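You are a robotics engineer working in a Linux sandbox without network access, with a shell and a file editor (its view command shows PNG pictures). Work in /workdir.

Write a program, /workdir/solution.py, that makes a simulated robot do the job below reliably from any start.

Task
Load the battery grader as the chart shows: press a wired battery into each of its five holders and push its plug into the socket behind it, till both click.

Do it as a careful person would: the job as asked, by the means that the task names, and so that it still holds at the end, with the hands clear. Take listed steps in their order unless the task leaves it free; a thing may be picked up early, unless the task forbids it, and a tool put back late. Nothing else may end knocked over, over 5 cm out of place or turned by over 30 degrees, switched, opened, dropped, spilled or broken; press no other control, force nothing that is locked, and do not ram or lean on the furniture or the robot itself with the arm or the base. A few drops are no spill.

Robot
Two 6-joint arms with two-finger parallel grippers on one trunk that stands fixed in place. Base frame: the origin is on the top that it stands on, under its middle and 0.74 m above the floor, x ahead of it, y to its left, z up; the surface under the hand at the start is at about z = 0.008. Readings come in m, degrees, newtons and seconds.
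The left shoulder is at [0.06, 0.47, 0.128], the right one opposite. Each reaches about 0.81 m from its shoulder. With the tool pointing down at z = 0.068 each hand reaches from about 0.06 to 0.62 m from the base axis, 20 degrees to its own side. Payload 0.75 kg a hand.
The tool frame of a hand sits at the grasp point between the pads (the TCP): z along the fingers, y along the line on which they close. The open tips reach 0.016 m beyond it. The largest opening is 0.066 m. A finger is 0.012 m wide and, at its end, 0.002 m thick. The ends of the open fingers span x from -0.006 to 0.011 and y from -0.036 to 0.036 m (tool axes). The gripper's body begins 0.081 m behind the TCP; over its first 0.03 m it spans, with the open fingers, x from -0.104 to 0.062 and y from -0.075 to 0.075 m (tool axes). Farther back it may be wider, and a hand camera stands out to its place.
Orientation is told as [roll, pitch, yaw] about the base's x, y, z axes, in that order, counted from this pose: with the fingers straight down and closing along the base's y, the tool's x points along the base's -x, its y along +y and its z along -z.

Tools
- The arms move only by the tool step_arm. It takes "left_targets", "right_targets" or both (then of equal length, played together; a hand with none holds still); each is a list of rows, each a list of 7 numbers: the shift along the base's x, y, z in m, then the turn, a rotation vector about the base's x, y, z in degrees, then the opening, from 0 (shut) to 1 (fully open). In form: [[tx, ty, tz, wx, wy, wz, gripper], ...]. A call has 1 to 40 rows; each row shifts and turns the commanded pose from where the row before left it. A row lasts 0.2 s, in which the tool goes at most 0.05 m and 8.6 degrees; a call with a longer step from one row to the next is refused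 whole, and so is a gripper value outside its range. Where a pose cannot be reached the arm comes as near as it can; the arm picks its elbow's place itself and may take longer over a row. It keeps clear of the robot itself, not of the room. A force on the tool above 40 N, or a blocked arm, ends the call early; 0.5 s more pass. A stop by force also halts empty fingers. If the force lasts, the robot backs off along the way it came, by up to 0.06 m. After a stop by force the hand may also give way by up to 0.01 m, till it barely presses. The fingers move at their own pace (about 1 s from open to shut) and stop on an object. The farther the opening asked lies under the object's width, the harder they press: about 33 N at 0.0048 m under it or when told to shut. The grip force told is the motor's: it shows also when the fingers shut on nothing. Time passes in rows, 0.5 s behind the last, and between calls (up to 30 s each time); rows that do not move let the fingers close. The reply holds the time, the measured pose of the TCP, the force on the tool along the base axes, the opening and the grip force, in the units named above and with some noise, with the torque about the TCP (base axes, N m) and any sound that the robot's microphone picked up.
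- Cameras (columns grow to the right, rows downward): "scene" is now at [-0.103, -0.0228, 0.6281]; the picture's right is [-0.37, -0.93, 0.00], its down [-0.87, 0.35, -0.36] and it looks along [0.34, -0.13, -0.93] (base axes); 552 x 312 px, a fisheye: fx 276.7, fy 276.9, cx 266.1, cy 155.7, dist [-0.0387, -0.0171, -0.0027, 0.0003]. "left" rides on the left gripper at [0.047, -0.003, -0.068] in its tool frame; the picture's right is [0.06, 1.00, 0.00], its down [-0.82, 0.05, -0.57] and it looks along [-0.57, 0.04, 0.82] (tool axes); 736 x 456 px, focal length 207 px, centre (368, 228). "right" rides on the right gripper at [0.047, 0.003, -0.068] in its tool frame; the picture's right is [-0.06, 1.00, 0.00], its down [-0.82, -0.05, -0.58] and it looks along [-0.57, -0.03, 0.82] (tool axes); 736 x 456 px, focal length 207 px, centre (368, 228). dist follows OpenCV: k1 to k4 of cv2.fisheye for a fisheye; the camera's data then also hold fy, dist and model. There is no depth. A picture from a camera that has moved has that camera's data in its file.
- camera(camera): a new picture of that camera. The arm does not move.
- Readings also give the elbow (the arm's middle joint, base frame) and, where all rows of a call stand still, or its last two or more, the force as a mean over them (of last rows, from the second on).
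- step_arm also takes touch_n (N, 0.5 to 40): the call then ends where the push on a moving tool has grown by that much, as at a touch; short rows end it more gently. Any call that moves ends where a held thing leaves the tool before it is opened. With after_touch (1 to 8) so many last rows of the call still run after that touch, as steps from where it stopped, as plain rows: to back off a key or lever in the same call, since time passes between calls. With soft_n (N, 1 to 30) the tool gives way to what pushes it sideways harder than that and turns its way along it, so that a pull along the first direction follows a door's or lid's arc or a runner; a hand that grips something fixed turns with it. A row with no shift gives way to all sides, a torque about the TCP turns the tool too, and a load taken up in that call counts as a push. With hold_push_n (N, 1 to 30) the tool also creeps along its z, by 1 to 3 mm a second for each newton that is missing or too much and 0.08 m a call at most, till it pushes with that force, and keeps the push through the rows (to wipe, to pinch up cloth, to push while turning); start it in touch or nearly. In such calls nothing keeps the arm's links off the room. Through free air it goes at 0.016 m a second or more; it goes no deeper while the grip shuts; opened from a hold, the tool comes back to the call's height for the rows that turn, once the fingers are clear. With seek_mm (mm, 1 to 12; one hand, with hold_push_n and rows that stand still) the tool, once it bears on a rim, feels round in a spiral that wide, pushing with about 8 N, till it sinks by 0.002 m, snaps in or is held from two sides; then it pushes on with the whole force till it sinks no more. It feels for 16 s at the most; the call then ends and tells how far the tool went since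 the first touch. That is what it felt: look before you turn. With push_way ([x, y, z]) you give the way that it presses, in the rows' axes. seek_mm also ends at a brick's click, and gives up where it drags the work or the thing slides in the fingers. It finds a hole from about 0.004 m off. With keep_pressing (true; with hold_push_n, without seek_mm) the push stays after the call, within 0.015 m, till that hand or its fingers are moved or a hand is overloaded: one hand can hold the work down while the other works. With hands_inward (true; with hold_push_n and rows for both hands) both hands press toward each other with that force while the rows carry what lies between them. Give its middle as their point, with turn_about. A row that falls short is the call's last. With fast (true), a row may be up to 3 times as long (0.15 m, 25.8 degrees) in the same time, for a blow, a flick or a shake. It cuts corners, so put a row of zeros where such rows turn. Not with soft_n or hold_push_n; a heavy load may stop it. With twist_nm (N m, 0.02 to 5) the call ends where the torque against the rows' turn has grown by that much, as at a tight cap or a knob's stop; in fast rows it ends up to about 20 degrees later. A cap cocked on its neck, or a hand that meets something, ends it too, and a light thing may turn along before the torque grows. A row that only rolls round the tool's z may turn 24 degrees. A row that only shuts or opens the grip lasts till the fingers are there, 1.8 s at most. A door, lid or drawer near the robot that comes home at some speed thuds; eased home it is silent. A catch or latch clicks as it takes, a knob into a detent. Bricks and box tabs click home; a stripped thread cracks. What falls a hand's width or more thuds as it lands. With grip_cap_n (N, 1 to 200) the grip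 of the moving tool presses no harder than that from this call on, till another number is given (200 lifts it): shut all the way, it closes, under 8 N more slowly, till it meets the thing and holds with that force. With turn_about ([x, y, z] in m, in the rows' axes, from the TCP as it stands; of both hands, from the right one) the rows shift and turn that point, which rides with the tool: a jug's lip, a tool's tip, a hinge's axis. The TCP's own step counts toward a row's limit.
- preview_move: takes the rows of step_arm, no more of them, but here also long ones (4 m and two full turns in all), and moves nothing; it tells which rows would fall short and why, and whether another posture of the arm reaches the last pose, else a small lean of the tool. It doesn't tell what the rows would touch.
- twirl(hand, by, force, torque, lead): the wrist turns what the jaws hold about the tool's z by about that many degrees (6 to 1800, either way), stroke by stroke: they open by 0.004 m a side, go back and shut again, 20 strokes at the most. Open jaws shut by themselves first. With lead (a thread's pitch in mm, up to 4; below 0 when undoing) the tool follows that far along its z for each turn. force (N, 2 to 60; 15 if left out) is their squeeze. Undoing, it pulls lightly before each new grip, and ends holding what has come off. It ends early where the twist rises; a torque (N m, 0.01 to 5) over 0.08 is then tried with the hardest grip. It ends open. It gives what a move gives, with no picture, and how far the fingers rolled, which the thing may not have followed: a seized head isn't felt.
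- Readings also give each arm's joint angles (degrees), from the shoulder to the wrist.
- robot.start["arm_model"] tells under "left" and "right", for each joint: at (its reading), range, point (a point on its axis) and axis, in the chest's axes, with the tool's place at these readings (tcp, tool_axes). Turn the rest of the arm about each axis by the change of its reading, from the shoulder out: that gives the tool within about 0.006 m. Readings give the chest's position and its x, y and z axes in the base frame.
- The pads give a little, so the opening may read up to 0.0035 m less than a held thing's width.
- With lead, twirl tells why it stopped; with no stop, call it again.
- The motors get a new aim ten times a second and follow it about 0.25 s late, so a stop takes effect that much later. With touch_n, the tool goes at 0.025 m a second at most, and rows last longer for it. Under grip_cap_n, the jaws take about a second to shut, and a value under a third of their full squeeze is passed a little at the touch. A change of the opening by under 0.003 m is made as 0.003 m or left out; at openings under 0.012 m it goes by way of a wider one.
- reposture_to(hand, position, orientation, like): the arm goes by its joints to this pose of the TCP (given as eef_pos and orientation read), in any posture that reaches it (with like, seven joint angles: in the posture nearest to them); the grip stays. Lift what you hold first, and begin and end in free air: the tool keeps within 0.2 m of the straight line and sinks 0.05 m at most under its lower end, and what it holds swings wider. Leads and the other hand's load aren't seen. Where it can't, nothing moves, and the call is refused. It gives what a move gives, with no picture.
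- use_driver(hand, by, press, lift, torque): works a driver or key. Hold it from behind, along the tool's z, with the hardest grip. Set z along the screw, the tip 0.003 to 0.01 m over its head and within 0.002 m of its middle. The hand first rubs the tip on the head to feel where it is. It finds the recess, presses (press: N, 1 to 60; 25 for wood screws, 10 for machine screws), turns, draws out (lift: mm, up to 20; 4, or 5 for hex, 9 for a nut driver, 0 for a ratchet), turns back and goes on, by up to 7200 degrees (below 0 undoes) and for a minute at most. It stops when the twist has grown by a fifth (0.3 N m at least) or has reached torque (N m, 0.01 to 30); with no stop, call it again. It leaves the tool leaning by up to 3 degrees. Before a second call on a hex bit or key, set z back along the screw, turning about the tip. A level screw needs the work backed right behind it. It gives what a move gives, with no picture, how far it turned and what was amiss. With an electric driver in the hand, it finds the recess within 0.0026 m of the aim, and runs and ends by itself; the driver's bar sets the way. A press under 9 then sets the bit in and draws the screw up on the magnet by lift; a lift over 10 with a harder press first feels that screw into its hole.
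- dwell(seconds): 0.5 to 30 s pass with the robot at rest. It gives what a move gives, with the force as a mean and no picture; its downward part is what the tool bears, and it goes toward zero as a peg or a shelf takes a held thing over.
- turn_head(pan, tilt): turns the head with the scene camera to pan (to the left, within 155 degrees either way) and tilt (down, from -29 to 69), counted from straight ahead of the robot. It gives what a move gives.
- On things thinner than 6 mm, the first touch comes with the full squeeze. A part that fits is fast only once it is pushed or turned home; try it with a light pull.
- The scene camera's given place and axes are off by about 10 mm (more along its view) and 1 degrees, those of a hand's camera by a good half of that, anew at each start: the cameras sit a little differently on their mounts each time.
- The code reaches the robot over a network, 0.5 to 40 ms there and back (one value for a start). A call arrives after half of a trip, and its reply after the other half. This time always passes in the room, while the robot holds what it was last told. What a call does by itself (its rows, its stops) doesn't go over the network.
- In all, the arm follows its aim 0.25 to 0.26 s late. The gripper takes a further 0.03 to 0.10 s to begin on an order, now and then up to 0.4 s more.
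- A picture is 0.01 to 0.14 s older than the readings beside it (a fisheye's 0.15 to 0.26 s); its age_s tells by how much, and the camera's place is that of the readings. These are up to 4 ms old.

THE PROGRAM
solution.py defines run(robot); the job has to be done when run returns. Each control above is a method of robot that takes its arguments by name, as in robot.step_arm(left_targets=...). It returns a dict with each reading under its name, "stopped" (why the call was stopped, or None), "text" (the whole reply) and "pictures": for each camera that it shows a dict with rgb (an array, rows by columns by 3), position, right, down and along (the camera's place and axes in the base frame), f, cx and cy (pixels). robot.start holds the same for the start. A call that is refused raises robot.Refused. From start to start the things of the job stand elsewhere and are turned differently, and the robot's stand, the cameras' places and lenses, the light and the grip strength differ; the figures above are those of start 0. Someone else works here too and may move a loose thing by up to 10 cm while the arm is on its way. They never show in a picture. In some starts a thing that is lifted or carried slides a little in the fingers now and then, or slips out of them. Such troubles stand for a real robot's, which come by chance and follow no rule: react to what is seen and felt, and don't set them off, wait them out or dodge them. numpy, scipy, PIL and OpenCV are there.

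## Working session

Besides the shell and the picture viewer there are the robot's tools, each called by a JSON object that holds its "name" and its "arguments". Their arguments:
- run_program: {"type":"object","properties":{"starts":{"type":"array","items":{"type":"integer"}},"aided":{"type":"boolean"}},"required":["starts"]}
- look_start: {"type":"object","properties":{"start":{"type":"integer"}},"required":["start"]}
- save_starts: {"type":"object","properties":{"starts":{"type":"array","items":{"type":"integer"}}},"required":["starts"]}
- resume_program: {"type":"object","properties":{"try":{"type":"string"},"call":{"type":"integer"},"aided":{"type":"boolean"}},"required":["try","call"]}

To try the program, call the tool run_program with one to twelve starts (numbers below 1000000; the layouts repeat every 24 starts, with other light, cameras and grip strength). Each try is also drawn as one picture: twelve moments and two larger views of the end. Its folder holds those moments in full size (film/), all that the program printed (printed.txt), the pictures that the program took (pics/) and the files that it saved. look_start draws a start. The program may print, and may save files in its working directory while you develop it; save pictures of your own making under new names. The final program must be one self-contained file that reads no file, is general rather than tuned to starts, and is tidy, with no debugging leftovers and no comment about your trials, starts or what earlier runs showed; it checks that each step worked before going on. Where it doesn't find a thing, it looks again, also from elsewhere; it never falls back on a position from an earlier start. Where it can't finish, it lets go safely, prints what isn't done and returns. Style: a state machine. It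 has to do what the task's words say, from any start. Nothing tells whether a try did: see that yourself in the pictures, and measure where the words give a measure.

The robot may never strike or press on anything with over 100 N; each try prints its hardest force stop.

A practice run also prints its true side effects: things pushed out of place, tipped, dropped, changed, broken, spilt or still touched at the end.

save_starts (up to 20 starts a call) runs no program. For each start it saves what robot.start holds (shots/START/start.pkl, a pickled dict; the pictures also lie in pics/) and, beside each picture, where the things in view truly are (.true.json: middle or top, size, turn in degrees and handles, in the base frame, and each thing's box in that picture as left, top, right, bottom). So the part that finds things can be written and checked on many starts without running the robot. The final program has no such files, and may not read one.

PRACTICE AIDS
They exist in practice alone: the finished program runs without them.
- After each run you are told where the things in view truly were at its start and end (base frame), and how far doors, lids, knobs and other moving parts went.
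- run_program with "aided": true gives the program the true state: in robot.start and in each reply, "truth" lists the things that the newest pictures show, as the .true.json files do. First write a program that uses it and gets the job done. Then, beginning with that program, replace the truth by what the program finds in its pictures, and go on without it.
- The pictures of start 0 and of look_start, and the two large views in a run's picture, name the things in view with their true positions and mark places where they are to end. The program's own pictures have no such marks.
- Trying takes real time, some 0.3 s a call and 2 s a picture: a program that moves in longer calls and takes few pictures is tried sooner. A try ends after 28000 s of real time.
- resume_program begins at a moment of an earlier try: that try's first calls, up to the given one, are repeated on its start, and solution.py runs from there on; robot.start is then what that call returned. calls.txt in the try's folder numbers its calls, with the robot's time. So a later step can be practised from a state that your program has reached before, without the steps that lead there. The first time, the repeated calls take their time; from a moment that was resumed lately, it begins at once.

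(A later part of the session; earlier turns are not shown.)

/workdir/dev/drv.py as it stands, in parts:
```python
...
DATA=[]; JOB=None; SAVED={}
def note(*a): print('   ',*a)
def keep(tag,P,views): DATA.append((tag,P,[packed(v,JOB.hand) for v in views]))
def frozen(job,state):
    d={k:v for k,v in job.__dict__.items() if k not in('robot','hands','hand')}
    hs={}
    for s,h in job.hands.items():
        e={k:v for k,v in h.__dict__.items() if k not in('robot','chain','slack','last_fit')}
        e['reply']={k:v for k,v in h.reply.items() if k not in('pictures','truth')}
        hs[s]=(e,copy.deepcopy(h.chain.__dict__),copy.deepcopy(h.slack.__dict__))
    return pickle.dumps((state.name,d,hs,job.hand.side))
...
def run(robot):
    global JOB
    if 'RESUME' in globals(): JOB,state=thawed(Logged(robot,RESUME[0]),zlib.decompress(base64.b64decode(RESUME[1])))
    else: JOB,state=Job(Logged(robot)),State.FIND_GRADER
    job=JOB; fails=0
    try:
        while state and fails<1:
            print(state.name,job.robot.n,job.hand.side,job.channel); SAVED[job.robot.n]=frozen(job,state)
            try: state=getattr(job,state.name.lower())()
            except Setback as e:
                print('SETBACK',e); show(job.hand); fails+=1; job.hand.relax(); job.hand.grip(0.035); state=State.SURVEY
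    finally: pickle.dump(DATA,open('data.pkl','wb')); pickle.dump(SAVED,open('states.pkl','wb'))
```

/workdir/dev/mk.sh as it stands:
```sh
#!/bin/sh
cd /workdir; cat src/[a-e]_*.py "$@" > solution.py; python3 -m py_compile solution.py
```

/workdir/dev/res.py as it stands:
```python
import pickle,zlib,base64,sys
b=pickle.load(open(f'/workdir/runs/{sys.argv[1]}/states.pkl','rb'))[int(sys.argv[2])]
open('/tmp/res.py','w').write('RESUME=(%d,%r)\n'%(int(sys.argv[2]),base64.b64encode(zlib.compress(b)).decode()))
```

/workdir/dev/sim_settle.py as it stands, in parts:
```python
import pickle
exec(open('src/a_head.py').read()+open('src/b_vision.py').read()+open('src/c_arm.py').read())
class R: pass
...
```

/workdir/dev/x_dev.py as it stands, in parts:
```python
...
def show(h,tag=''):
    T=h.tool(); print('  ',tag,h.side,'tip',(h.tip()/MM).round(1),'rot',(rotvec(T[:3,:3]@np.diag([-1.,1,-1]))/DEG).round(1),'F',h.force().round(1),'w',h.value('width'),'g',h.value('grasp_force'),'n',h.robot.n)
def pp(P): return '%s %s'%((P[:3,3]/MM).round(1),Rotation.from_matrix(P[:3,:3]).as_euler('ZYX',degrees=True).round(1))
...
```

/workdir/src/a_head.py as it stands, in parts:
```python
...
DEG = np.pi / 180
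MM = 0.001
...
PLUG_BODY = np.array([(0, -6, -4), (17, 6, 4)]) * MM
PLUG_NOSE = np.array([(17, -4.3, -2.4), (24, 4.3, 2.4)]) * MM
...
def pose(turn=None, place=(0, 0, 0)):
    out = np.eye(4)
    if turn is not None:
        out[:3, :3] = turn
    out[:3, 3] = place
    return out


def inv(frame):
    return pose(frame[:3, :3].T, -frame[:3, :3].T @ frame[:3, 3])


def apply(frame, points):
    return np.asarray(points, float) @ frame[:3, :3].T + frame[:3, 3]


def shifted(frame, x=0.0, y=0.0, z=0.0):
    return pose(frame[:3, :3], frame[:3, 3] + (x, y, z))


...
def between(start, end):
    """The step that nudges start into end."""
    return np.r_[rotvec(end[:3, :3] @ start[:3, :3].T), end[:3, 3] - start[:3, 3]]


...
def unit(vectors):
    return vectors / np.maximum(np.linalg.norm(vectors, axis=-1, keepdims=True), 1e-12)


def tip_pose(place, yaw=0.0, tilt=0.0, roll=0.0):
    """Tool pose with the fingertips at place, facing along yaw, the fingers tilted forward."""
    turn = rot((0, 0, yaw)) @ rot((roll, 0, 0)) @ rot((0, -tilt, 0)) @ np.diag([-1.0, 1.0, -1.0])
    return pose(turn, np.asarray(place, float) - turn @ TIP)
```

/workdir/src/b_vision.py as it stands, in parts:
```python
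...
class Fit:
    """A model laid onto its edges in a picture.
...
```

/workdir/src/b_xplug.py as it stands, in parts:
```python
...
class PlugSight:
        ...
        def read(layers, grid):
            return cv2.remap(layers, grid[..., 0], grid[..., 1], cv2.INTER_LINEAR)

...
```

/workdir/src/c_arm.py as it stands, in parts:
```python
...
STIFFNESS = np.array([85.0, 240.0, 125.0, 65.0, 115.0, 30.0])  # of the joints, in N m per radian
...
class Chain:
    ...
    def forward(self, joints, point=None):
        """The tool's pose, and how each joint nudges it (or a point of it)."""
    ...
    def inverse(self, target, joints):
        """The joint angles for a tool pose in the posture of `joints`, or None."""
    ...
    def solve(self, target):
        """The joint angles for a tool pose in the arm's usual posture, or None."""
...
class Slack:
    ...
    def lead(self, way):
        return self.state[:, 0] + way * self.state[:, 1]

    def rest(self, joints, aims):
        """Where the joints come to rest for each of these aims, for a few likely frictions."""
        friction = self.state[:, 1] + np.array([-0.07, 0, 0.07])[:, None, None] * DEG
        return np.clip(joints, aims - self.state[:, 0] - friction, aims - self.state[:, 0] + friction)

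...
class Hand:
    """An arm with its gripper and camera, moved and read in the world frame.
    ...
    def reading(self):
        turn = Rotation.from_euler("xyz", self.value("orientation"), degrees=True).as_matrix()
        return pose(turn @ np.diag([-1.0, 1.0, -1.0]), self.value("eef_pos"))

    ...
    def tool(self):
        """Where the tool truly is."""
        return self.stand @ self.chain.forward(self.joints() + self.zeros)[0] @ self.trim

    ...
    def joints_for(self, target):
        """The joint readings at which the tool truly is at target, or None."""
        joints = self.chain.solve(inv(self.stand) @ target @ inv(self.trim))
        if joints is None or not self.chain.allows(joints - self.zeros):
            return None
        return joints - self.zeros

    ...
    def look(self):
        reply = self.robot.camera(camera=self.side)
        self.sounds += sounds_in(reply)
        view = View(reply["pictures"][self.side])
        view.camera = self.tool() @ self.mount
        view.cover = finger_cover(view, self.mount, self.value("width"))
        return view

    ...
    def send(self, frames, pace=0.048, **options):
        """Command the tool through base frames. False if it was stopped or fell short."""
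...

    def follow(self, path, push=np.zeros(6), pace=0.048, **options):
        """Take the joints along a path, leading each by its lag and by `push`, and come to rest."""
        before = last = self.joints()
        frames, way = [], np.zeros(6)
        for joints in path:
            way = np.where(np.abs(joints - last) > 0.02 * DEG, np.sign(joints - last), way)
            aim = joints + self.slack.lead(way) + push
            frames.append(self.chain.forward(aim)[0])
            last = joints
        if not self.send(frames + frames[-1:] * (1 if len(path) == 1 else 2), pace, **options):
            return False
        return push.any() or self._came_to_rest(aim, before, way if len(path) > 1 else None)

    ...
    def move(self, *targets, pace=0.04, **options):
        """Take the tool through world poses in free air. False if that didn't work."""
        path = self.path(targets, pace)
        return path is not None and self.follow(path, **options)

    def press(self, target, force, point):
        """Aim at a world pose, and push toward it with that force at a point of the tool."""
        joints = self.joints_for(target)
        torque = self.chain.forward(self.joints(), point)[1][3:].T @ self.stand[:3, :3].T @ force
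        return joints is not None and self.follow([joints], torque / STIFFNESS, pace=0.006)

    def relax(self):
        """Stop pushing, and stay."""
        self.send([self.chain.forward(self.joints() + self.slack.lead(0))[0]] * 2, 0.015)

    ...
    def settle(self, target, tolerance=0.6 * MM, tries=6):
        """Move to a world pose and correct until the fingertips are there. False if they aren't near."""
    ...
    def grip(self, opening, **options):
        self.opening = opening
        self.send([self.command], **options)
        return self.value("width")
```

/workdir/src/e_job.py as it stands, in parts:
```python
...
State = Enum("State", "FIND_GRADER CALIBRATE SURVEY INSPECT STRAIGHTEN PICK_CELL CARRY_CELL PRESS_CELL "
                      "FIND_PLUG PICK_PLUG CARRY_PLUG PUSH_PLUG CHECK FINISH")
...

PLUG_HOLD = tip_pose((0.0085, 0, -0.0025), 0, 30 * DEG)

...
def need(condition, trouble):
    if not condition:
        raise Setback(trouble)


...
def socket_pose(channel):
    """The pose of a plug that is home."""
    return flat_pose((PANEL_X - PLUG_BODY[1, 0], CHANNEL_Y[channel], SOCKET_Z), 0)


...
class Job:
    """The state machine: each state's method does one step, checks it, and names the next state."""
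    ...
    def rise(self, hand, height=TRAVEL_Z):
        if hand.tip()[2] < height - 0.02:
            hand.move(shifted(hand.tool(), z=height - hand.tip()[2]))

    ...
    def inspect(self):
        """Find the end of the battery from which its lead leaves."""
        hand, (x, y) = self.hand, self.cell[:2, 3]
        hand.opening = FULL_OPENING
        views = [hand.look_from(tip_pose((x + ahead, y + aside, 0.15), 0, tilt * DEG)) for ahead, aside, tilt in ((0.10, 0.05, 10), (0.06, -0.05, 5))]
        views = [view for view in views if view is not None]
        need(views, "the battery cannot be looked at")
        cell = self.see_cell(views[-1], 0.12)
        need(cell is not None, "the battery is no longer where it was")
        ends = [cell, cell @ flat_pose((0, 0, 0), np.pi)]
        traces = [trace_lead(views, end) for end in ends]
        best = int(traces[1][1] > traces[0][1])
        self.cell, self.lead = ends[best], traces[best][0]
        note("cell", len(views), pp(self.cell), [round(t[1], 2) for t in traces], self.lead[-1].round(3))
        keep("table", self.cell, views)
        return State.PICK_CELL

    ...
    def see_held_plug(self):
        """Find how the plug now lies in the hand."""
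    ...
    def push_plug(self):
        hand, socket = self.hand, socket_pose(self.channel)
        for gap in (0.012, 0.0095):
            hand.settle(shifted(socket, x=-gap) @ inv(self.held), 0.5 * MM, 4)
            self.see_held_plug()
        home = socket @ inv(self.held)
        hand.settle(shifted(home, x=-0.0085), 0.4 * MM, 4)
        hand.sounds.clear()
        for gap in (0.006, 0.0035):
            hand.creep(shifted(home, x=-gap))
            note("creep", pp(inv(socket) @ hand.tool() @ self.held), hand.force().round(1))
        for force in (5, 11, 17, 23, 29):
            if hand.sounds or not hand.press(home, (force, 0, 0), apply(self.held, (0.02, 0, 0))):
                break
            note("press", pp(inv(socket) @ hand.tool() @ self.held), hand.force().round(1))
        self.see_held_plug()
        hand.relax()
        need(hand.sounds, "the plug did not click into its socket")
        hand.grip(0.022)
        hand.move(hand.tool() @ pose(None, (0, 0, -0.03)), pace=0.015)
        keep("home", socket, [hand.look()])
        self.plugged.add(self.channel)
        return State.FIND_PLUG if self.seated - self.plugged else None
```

```bash
cd /workdir && python3 - <<'E'
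s=open('src/c_arm.py').read()
a=s.index('    def press(self'); b=s.index('    def relax')
s=s[:a]+'''    def press(self, target, way, force, point, stride=1 * MM):
        """Push a point of the tool along a line that ends at a world pose. False if the arm was stopped.

        The arm is far softer in some directions than in others. So it aims only a stride ahead,
        and the force comes from leading each joint by the torque that it has to give.
        """
        short = (apply(target, point) - apply(self.tool(), point)) @ way
        joints = self.joints_for(shifted(target, *(-max(short - stride, 0) * np.array(way))))
        if joints is None:
            return False
        jacobian = self.chain.forward(joints, point)[1]
        way = self.stand[:3, :3].T @ way
        turning = np.clip(np.linalg.solve(jacobian, np.r_[0, 0, 0, way]) / 0.3, -1, 1)
        aim = joints + self.slack.lead(turning) + force * (jacobian[3:].T @ way) / STIFFNESS
        return self.send([self.chain.forward(aim)[0]] * 2, 0.008)

'''+s[b:]
s=s.replace('''    def follow(self, path, push=np.zeros(6), pace=0.048, **options):
        """Take the joints along a path, leading each by its lag and by `push`, and come to rest."""''','''    def follow(self, path, **options):
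        """Take the joints along a path, leading each by its lag, and come to rest."""''')
s=s.replace("self.slack.lead(way) + push\n","self.slack.lead(way)\n").replace("(1 if len(path) == 1 else 2), pace, **options)","(1 if len(path) == 1 else 2), **options)").replace("return push.any() or self._came","return self._came")
open('src/c_arm.py','w').write(s)
E
cat > /tmp/e.py <<'E'
def push_plug(self):
    hand, socket = self.hand, socket_pose(self.channel)
    for gap in (0.012, 0.0095):
        hand.settle(shifted(socket, x=-gap) @ inv(self.held), 0.5 * MM, 4)
        self.see_held_plug()
    home = socket @ inv(self.held)
    hand.settle(shifted(home, x=-0.0085), 0.4 * MM, 4)
    def rep(t): note(t, pp(inv(socket) @ hand.tool() @ self.held), hand.force().round(1),'cmd-read',(between(hand.reading(),hand.command)*np.r_[[1/DEG]*3,[1e3]*3]).round(1),hand.robot.n)
    rep('start'); hand.sounds.clear()
    point=apply(self.held, (0.02, 0, 0))
    for force in (0,0,1,2,4,7,10,13,16,19,22,25,28):
        ok=hand.press(home, (1, 0, 0), force, point); rep('press %d'%force)
        if force in (2,10,19):
            v=hand.look(); f=Fit(v,grader_outline,v.camera,np.eye(4),np.r_[[1*DEG]*3,[3*MM]*3],(6,3,2),v.camera[:3,3]); T=inv(f.pose)@hand.tool()
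            g=Fit(v, held_plug_outline, hand.mount, self.held, [1 * DEG, 5 * DEG, 1 * DEG, 1 * MM, 0.5 * MM, 1.5 * MM], (6, 3, 2), PLUG_BODY.mean(axis=0))
            note('    seen',pp(inv(socket)@T@self.held),pp(inv(socket)@T@g.pose),f.count,g.count); v.camera=hand.mount; keep('held',g.pose,[v])
        if not ok or hand.sounds: break
    hand.relax(); rep('relax'); self.see_held_plug()
    hand.grip(0.022); rep('open')
    hand.move(hand.tool() @ pose(None, (0, 0, -0.03)), pace=0.015); rep('back')
Job.push_plug=push_plug
E
dev/mk.sh dev/x_dev.py dev/drv.py /tmp/res.py /tmp/e.py
```

```text
(no output)
```

{"name": "resume_program", "arguments": {"try": "026_start0", "call": 241}}

```text
start 0: the program ran to its end; ended at 307 s after 32 calls; force stops 0; side effects: none; picture: runs/028_start0/film.png
truly, at the start (base frame, m): red battery lead middle [0.414, 0.308, 0.003]; wired battery middle [0.315, 0.32, 0.009], turned -101.0 degrees; white lead plug middle [0.491, 0.286, 0.004], turned -101.0 degrees; red battery lead middle [0.394, 0.239, 0.003]; wired battery middle [0.296, 0.263, 0.009], turned -99.0 degrees; white lead plug middle [0.474, 0.236, 0.004], turned -99.0 degrees; red battery lead middle [0.24, 0.18, 0.003]; wired battery middle [0.147, 0.142, 0.009], turned -72.0 degrees; white lead plug middle [0.318, 0.197, 0.004], turned -72.0 degrees; red battery lead middle [0.465, -0.386, 0.003]; wired battery middle [0.364, -0.386, 0.009], turned -85.0 degrees; white lead plug middle [0.543, -0.369, 0.004], turned -85.0 degrees; red battery lead middle [0.284, -0.376, 0.003]; wired battery middle [0.197, -0.326, 0.009], turned -125.0 degrees; white lead plug middle [0.344, -0.429, 0.004], turned -125.0 degrees; loading chart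 middle [0.658, -0.058, 0.133], turned -88.0 degrees
truly, at the end (base frame, m): red battery lead middle [0.402, 0.069, 0.021]; wired battery middle [0.331, 0.052, 0.021], turned -90.0 degrees; white lead plug middle [0.45, 0.052, 0.034], turned -89.0 degrees; red battery lead middle [0.424, -0.025, 0.042]; wired battery middle [0.331, -0.014, 0.021], turned -90.0 degrees; red battery lead middle [0.424, -0.067, 0.04]; wired battery middle [0.331, -0.08, 0.021], turned -90.0 degrees; red battery lead middle [0.424, -0.225, 0.041]; wired battery middle [0.331, -0.212, 0.021], turned -90.0 degrees; white lead plug middle [0.492, -0.222, 0.083], turned -96.0 degrees; red battery lead middle [0.424, -0.136, 0.042]; wired battery middle [0.331, -0.146, 0.021], turned -90.0 degrees; white lead plug middle [0.492, -0.143, 0.083], turned -87.0 degrees; loading chart middle [0.658, -0.058, 0.133], turned -88.0 degrees
PUSH_PLUG 241 left 0
    held plug True 57 [0.093  0.4194 0.357 ] [ 0.1 -0.1  0.5] [ 0.   1.2 -0.3] 24 at [-11.2   0.3  -1. ] [ 0.3 -0.9 -0.1]
    held plug True 56 [0.5742 0.4873 0.1903] [ 0.1 -0.1  0.4] [ 0.   1.6 -0.4] 24 at [-9.1 -0.3  0.3] [0.2 0.5 0.2]
    start [-9.2 -0.  -0.3] [0.1 0.4 0.2] [-1.2  2.9 -0.2] cmd-read [-0.9 -0.6  0.5  3.  -5.8  6.6] 255
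    press 0 [-7.4 -0.5 -0.1] [-0.1  0.1  0. ] [-1.   2.4  0.8] cmd-read [-0.3 -0.2  0.7  5.6 -2.1  1.9] 256
    press 0 [-6.6 -0.1 -0.3] [ 0.1  0.2 -0. ] [-1.8  2.1  0.3] cmd-read [-0.2 -0.3  0.6  6.6 -2.4  2.1] 257
    press 1 [-6.1 -0.  -0.5] [-0.2  0.2  0.1] [-3.3  3.1 -0.8] cmd-read [-0.4 -0.6  1.1  9.4 -0.9  3.1] 258
    press 2 [-5.4 -0.2 -0.5] [-0.2  0.2  0.2] [-5.1  4.  -0.4] cmd-read [-0.4 -0.7  1.3 11.7  0.9  3.8] 259
        seen [-5.8 -0.1 -0.4] [-0.2  0.1  0.2] [-5.7 -0.1 -0.4] [-0.2  0.6 -0. ] 54 24
    press 4 [-5.1 -0.3 -0.5] [-0.2  0.2  0.1] [-5.5  2.6 -0.8] cmd-read [-0.5 -1.1  1.6 17.2  4.3  5.4] 261
    press 7 [-4.5 -0.6 -0.8] [-0.1  0.3  0. ] [-8.7  3.6 -0.1] cmd-read [-0.4 -1.5  2.3 24.4  9.4  8. ] 262
    press 10 [-4.3 -0.6 -0.8] [-0.1  0.2 -0. ] [-11.    2.8  -0.3] cmd-read [-0.5 -2.   2.9 32.2 14.7 10.3] 263
        seen [-4.4 -0.2 -0.4] [-0.1  0.1 -0. ] [-4.5 -0.2 -0.5] [-0.2  1.4 -0. ] 53 24
    press 13 [-3.9 -0.6 -0.8] [-0.2  0.2  0. ] [-13.1   2.3   0.4] cmd-read [-0.5 -2.5  3.7 39.4 19.8 12.7] 265
    press 16 [-1.9 -0.9 -0.8] [-0.3  0.2  0.1] [-17.2   3.6   0.4] cmd-read [-0.7 -2.9  4.4 45.1 25.6 15. ] 266
    press 19 [-1.5 -1.2 -0.9] [-0.1  0.2  0.1] [-23.8   7.7   0. ] cmd-read [-0.7 -3.5  4.8 54.  31.7 17.5] 267
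        seen [-1.8 -0.5 -0.5] [-0.   0.1  0.1] [-2.  -0.5 -0.4] [-0.   3.7  0.1] 52 24
   [269] ['heard: snap']
    press 22 [ 1.7 -1.3 -1.1] [-0.   0.2  0.1] [-23.6   3.8  -0.4] cmd-read [-0.8 -3.9  5.5 58.2 37.6 20.2] 269
    relax [ 1.5 -0.4 -0.4] [0.  0.2 0. ] [-0.2  1.7  0.6] cmd-read [-0.6 -0.4  0.4  3.9 -4.4  5.5] 270
    held plug True 53 [0.2417 0.3076 0.024 ] [-0.2 -0.1  0.5] [-0.   5.  -0.3] 24 at [ 1.  -0.4 -0.3] [0.1 3.3 0.1]
    open [ 1.5 -0.1  0. ] [0.3 3.1 0.1] [-0.7  1.7  0. ] cmd-read [-0.6 -0.2  0.2  3.5 -4.8  5.2] 272
    back [-14.7   0.2  25.1] [0.5 3.3 0.2] [ 2.  -3.6 -1.1] cmd-read [-0.7 -0.6 -0.1  0.1 -4.2 10.3] 273
```

```bash
cd /workdir && cat > /tmp/e.py <<'E'
def push_plug(self):
    hand, socket = self.hand, socket_pose(self.channel)
    for gap in (0.012, 0.0095):
        hand.settle(shifted(socket, x=-gap) @ inv(self.held), 0.5 * MM, 4)
        self.see_held_plug()
    home = socket @ inv(self.held)
    hand.settle(shifted(home, x=-0.0085), 0.4 * MM, 4)
    def rep(t):
        d=between(hand.reading(),hand.command); j=hand.joints(); a=hand.chain.inverse(hand.command,j)
        note(t, pp(inv(socket) @ hand.tool() @ self.held), hand.force().round(1),'dev',(np.linalg.norm(d[3:])/MM).round(),(np.linalg.norm(d[:3])/DEG).round(1),((a-j)/DEG).round(1),hand.robot.n)
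    rep('start'); hand.sounds.clear()
    point=apply(self.held, (0.02, 0, 0))
    for force in (0,0,2,6,10,14,18):
        ok=hand.press(home, (1, 0, 0), force, point); rep('press %d'%force)
    J=hand.chain.forward(hand.joints(),point)[1]; J0=hand.chain.forward(hand.joints())[1]
    d=J0@((J[3:].T@hand.stand[:3,:3].T@(1,0,0))/STIFFNESS); way=unit(d[3:])
    for f in (18,22,26,30):
        r=hand.robot.step_arm(**{hand.side+'_targets':[[0,0,0,0,0,0,0]]*8},hold_push_n=f,push_way=[float(x) for x in way]); hand.reply=r; rep('hold %d'%f); print([l for l in r['text'].split('\n') if not l.startswith(('left_','right_','chest','head ','time'))])
        if r['stopped']: hand.command=hand.reading(); break
    hand.relax(); rep('relax')
    if not r['stopped']: return
    for force in (10,20,24,26,28,30,32,34):
        ok=hand.press(home, (1, 0, 0), force, point); rep('press %d'%force)
        if not ok: break
    hand.relax(); rep('relax'); self.see_held_plug()
    hand.grip(0.022); rep('open')
    hand.move(hand.tool() @ pose(None, (0, 0, -0.03)), pace=0.015); rep('back')
Job.push_plug=push_plug
E
dev/mk.sh dev/x_dev.py dev/drv.py /tmp/res.py /tmp/e.py
```

```text
(no output)
```

{"name": "resume_program", "arguments": {"try": "026_start0", "call": 241}}

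```text
start 0: the program ran to its end; ended at 314 s after 33 calls; force stops 0; side effects: none; picture: runs/029_start0/film.png
truly, at the start (base frame, m): red battery lead middle [0.414, 0.308, 0.003]; wired battery middle [0.315, 0.32, 0.009], turned -101.0 degrees; white lead plug middle [0.491, 0.286, 0.004], turned -101.0 degrees; red battery lead middle [0.394, 0.239, 0.003]; wired battery middle [0.296, 0.263, 0.009], turned -99.0 degrees; white lead plug middle [0.474, 0.236, 0.004], turned -99.0 degrees; red battery lead middle [0.24, 0.18, 0.003]; wired battery middle [0.147, 0.142, 0.009], turned -72.0 degrees; white lead plug middle [0.318, 0.197, 0.004], turned -72.0 degrees; red battery lead middle [0.465, -0.386, 0.003]; wired battery middle [0.364, -0.386, 0.009], turned -85.0 degrees; white lead plug middle [0.543, -0.369, 0.004], turned -85.0 degrees; red battery lead middle [0.284, -0.376, 0.003]; wired battery middle [0.197, -0.326, 0.009], turned -125.0 degrees; white lead plug middle [0.344, -0.429, 0.004], turned -125.0 degrees; loading chart middle [0.658, -0.058, 0.133], turned -88.0 degrees
truly, at the end (base frame, m): red battery lead middle [0.402, 0.069, 0.022]; wired battery middle [0.331, 0.052, 0.021], turned -90.0 degrees; white lead plug middle [0.45, 0.052, 0.034], turned -88.0 degrees; red battery lead middle [0.424, -0.025, 0.042]; wired battery middle [0.331, -0.014, 0.021], turned -90.0 degrees; red battery lead middle [0.424, -0.067, 0.04]; wired battery middle [0.331, -0.08, 0.021], turned -90.0 degrees; white lead plug middle [0.488, -0.065, 0.085], turned -88.0 degrees; red battery lead middle [0.424, -0.225, 0.041]; wired battery middle [0.331, -0.212, 0.021], turned -90.0 degrees; white lead plug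 middle [0.492, -0.222, 0.083], turned -96.0 degrees; red battery lead middle [0.424, -0.136, 0.042]; wired battery middle [0.331, -0.146, 0.021], turned -90.0 degrees; loading chart middle [0.658, -0.058, 0.133], turned -88.0 degrees
.2  0.  -0.1] [-2.5  1.6  0.1] dev 8.0 1.0 [-0.3  1.  -2.4  0.3  1.1 -0.1] 257
    press 2 [-5.3  2.1  0.3] [ 0.2 -0.1 -0.2] [-4.7  3.6  1.2] dev 9.0 1.1 [-0.4  1.  -2.3  0.   1.   0.1] 258
    press 6 [-4.5  0.1  0.4] [ 0.2  0.3 -0.3] [-10.4   3.5   0.1] dev 23.0 2.4 [-1.8  0.9 -2.4 -1.   0.5  0.2] 259
    press 10 [-4.2 -0.2  0.3] [ 0.1  0.2 -0.2] [-12.3   2.8   0.2] dev 35.0 3.5 [-3.   0.9 -2.8 -1.4  0.5  0.1] 260
    press 14 [-3.3 -0.8  0.1] [ 0.1  0.2 -0.3] [-18.2   4.2  -1.1] dev 47.0 4.6 [-4.1  0.7 -2.9 -2.   0.3  0.2] 261
    press 18 [-1.1 -1.1  0. ] [ 0.2  0.1 -0.4] [-16.2   2.3   0.3] dev 59.0 5.5 [-5.1  0.4 -2.9 -2.4  0.1  0.1] 262
   [263] ['heard: snap']
    hold 18 [ 1.6 -0.8 -0. ] [-0.9  0.6  0. ] [-24.6   6.9   1.5] dev 57.0 6.7 [-4.7  0.2 -2.3 -3.3  0.2  2.2] 263
["left joints allow a turn about the tool's z of: [240.0, -100.0]", 'heard: snap']
   [264] ['stopped in row 8 (left hand): the arm was blocked; the commanded pose is now the measured one']
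    hold 22 [1.7 0.2 0.6] [-1.4  1.4  0.3] [ 0.8  0.2 -0.4] dev 56.0 7.7 [-4.4  0.2 -1.9 -4.4 -0.3  4. ] 264
["left joints allow a turn about the tool's z of: [240.0, -100.0]", 'stops so far: 1', 'stopped in row 8 (left hand): the arm was blocked; the commanded pose is now the measured one']
    relax [1.6 0.  0.7] [-0.9  1.6  0.4] [-2.8  4.1 -0.5] dev 7.0 1.0 [-0.  -0.1 -0.8 -0.2 -0.   0.2] 265
    press 10 [ 1.7 -1.   0.3] [ 1.2  0.7 -0.2] [-18.6   9.8   0.5] dev 34.0 3.2 [-2.8  0.  -1.1 -2.2 -1.   0.2] 266
    press 20 [ 1.7 -1.4  0.1] [ 1.3  0.7 -0.3] [-27.9   8.    0.2] dev 65.0 5.7 [-5.6 -0.2 -1.7 -3.5 -1.3  0. ] 267
    press 24 [ 1.7 -1.6 -0.1] [ 1.3  0.7 -0.3] [-31.9  10.5  -0.1] dev 78.0 6.8 [-6.7 -0.3 -2.  -4.  -1.5  0. ] 268
    press 26 [ 1.7 -1.6 -0.1] [ 1.3  0.8 -0.3] [-32.1   9.5  -0.5] dev 84.0 7.3 [-7.3 -0.3 -2.1 -4.2 -1.5  0. ] 269
   [270] ['stopped in row 2 (left hand): the arm was blocked; the commanded pose is now the measured one']
    press 28 [ 1.6 -0.7  0.6] [ 1.4  0.7 -0.3] [0.6 1.5 0.5] dev 0.0 0.0 [ 0.  0. -0. -0.  0. -0.] 270
    relax [ 1.5 -0.8  0.6] [ 1.7  0.8 -0.3] [-2.1  3.8 -0.3] dev 7.0 1.0 [-0.  -0.  -1.  -0.2  0.2  0.2] 271
    held plug True 53 [0.3741 0.4213 0.027 ] [ 0.  -0.   0.5] [-0.   6.  -0.5] 24 at [ 1.3 -0.8  0.4] [ 1.7  5.5 -0.4]
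    open [1.  0.3 0.4] [ 1.9  5.5 -0.1] [-0.4  2.  -0.6] dev 8.0 1.2 [-0.  -0.  -1.  -0.1 -0.1  0.2] 273
    back [-12.9  -2.5  26.6] [ 2.2  5.4 -0.3] [ 1.9 -4.2 -1. ] dev 9.0 0.5 [ 0.2 -1.1  0.2  0.3  0.3 -0.3] 274
```

```bash
cd /workdir && grep -h 'press \|snap\|PRESS' runs/022_start0/printed.txt runs/022_start3/printed.txt | cut -c1-170 | head -70
```

```text
PRESS_CELL 47 left 2
   press [0 0 0] miss [ 0.4 -0.2  3.2] left tip [ 5.8 -1.3 22.8] rot [-12.3 -12.7   1. ] F [ 1.  -1.   3.9] w 0.0172 g 33.6 n 57
   press [ 0  0 -6] miss [ 0.6 -0.3  3.2] left tip [ 5.9 -1.4 17.8] rot [-12.2 -12.5   1.1] F [ 0.5  0.6 10.6] w 0.0172 g 33.2 n 58
   [59] ['heard: snap']
   press [  0   0 -13] miss [ 0.5 -0.3  1.8] left tip [ 5.8 -1.4 16.4] rot [-12.1 -12.4   1.1] F [-0.2  1.7 17.2] w 0.0172 g 33.0 n 59
PRESS_CELL 84 right 3
   press [0 0 0] miss [1.2 0.1 3. ] right tip [  6.  -65.9  23.3] rot [ -0.2 -13.1   0.1] F [ 0.2 -0.7  4.4] w 0.0172 g 33.3 n 90
   [91] ['heard: snap']
   press [ 0  0 -6] miss [0.7 0.2 1.1] right tip [  5.5 -65.7  16.4] rot [  0.2 -13.    0.2] F [ 1.8  1.7 11.2] w 0.0172 g 33.1 n 91
PRESS_CELL 129 right 4
   press [0 0 0] miss [ 1.5 -0.1  2.8] right tip [   6.2 -132.1   23.1] rot [ -0.1 -12.4  -0.4] F [-0.8 -1.9  6.8] w 0.0172 g 32.9 n 137
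   press [ 0  0 -6] miss [0.5 0.2 2. ] right tip [   5.2 -131.7   17.3] rot [  0.6 -12.8  -0.2] F [ 1.2 -1.9 15.5] w 0.0172 g 32.7 n 138
   [139] ['heard: snap']
   press [  0   0 -13] miss [0.4 0.1 0.4] right tip [   5.2 -131.9   15.7] rot [  0.4 -12.7  -0.1] F [ 2.8 -0.  16.3] w 0.0172 g 32.7 n 139
PRESS_CELL 177 left 1
   press [0 0 0] miss [ 1.6 -0.5  3.9] left tip [ 6.5 65.6 25.5] rot [ -0.4 -11.2  -0.5] F [-1.3  0.9  2.1] w 0.0172 g 33.3 n 184
   press [ 0  0 -6] miss [ 1.7 -0.1  5.6] left tip [ 6.6 66.  22.2] rot [ -0.3 -11.5   0.1] F [-0.1  0.3 14.5] w 0.0172 g 32.8 n 185
   press [  0   0 -13] miss [ 0.9 -0.   3.4] left tip [ 5.8 66.1 20. ] rot [ -0.3 -11.3  -0.2] F [-0.3 -1.4 20.2] w 0.0172 g 33.1 n 186
   press [  0   0 -20] miss [ 0.9 -0.2  3.4] left tip [ 5.8 65.9 20. ] rot [ -0.4 -11.3  -0.4] F [-0.5 -0.9 24.6] w 0.0172 g 33.4 n 187
   [188] ['heard: snap']
   press [  0   0 -27] miss [-0.1  0.1 -2.5] left tip [ 4.8 66.2 14.1] rot [ -0.3 -11.1  -0.5] F [ 2.5 -7.1 33.7] w 0.0175 g 32.9 n 188
PRESS_CELL 220 left 0
   press [0 0 0] miss [ 0.4 -0.2  3.1] left tip [  5.9 131.9  24.4] rot [ -0.3 -10.6  -0.3] F [-0.4 -0.7  4.4] w 0.0172 g 33.2 n 226
   press [ 0  0 -6] miss [ 0.8 -0.2  4.1] left tip [  6.3 132.   20.5] rot [ -0.5 -10.9  -0.2] F [-1.9 -0.5 17.4] w 0.0172 g 33.4 n 227
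   [228] ['heard: snap']
   press [  0   0 -13] miss [0.4 0.  0.6] left tip [  5.9 132.1  16.9] rot [ -0.2 -10.7  -0.3] F [-0.7 -1.2 16.8] w 0.0172 g 32.8 n 228
PRESS_CELL 42 right 3
   press [0 0 0] miss [0.3 1.8 6. ] right tip [  4.3 -64.1  25.3] rot [  0.7 -13.1  -0.4] F [1.3 1.3 0. ] w 0.0172 g 29.7 n 53
   press [ 0  0 -6] miss [ 1.3 -0.3  4.3] right tip [  5.3 -66.3  18.5] rot [  0.3 -13.1  -0.7] F [-1.1  1.9 10.4] w 0.0172 g 29.9 n 54
   [55] ['heard: snap']
   press [  0   0 -13] miss [ 1.  -0.2  1.1] right tip [  5.  -66.2  15.3] rot [  0.1 -12.9  -0.4] F [ 0.2 -1.2 14.2] w 0.0172 g 30.0 n 55
PRESS_CELL 95 left 2
   press [0 0 0] miss [-0.3 -0.4  2.6] left tip [ 5.5 -0.4 22.9] rot [ -0.4 -11.3   0.3] F [ 0.7 -1.   4.2] w 0.0172 g 29.9 n 106
   press [ 0  0 -6] miss [-0.1 -0.3  3.6] left tip [ 5.7 -0.3 18.8] rot [ -0.6 -11.6   0.3] F [ 2.3 -4.8  7.4] w 0.0172 g 30.6 n 107
   [108] ['heard: snap']
   press [  0   0 -13] miss [-1.  -0.4  0.9] left tip [ 4.8 -0.5 16.2] rot [ -0.4 -11.3   0.1] F [ 2.4 -6.7 12. ] w 0.0172 g 30.2 n 108
PRESS_CELL 144 right 4
   press [0 0 0] miss [0.8 0.1 2.5] right tip [   1.7 -131.8   23.5] rot [ 0.2 -7.1 -0.1] F [-1.5 -1.2  5.9] w 0.0172 g 30.5 n 155
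   [156] ['heard: snap']
   press [ 0  0 -6] miss [ 0.5 -0.1 -0. ] right tip [   1.3 -132.    16. ] rot [ 0.2 -7.   0.3] F [ 2.8  2.4 10.4] w 0.0172 g 29.6 n 156
PRESS_CELL 193 left 1
   press [0 0 0] miss [-0.7 -0.   2.5] left tip [ 6.9 65.9 24.5] rot [ -0.  -11.8  -0.4] F [-4.   5.7  4.9] w 0.0172 g 30.1 n 204
   [205] ['heard: snap']
   press [ 0  0 -6] miss [-0.5 -0.2  1. ] left tip [ 7.  65.7 18. ] rot [ -0.1 -11.6  -0.2] F [ 0.2 -1.7 10.8] w 0.0172 g 29.7 n 205
```

```bash
cd /workdir && python3 - <<'E'
s=open('src/e_job.py').read()
a=s.index('        hand.sounds.clear()\n        for height, force'); b=s.index('        hand.relax()\n        need(hand.sounds, "the battery')
s=s[:a]+'''        hand.sounds.clear()
        for force in (0, 0, 3, 7, 11, 15, 20, 25, 30, 35):
            if not hand.press(seated, (0, 0, -1), force, self.held[:3, 3], 2 * MM) or hand.sounds:
                break
'''+s[b:]
a=s.index('        for gap in (0.006, 0.0035):'); b=s.index('        need(hand.sounds, "the plug')
s=s[:a]+'''        for force in (0, 0, 1, 3, 6, 10, 13, 16, 19, 22, 24, 26, 28, 30):
            if not hand.press(home, (1, 0, 0), force, apply(self.held, PLUG_NOSE[1] * (1, 0, 0))) or hand.sounds:
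                break
        hand.relax()
        self.see_held_plug()
'''+s[b:]
s=s.replace("PLUG_HOLD = tip_pose((0.0085, 0, -0.0025), 0, 30 * DEG)","PLUG_HOLD = tip_pose((0.009, 0, -0.0045), 0, 30 * DEG)")
s=s.replace('''        note("cell", len(views), pp(self.cell), [round(t[1], 2) for t in traces]''','''        note("cell", len(views), pp(self.cell), np.round([t[1] for t in traces], 2)''')
open('src/e_job.py','w').write(s)
s=open('dev/drv.py').read()
a=s.index('    job=JOB; fails=0')
s=s[:a]+'''    job=JOB; fails=0
    try:
        while state and fails<3:
            print(state.name,job.robot.n,job.hand.side,job.channel); SAVED[job.robot.n]=frozen(job,state)
            try: state=getattr(job,state.name.lower())()
            except Setback as e:
                print('SETBACK',e); show(job.hand); fails+=1; job.hand.relax(); job.hand.grip(0.03); job.rise(job.hand)
                if len(job.seated)==5: job.plugged.add(job.channel)
                state=State.SURVEY if len(job.seated)<5 else State.FIND_PLUG if job.seated-job.plugged else None
    finally: pickle.dump(DATA,open('data.pkl','wb')); pickle.dump(SAVED,open('states.pkl','wb'))
_press=Hand.press; TRAIL=[]
def press(s,target,way,force,point,*a):
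    r=_press(s,target,way,force,point,*a); m=(apply(s.tool(),point)-apply(target,point))/MM
    TRAIL.append('%d:(%.1f %.1f %.1f|%.0f)'%(force,*m,-s.force()@way))
    return r
Hand.press=press
_relax=Hand.relax
def relax(s):
    if TRAIL: note(' '.join(TRAIL)); TRAIL.clear()
    _relax(s)
Hand.relax=relax
'''
open('dev/drv.py','w').write(s)
E
dev/mk.sh dev/x_dev.py dev/drv.py
```

```text
(no output)
```

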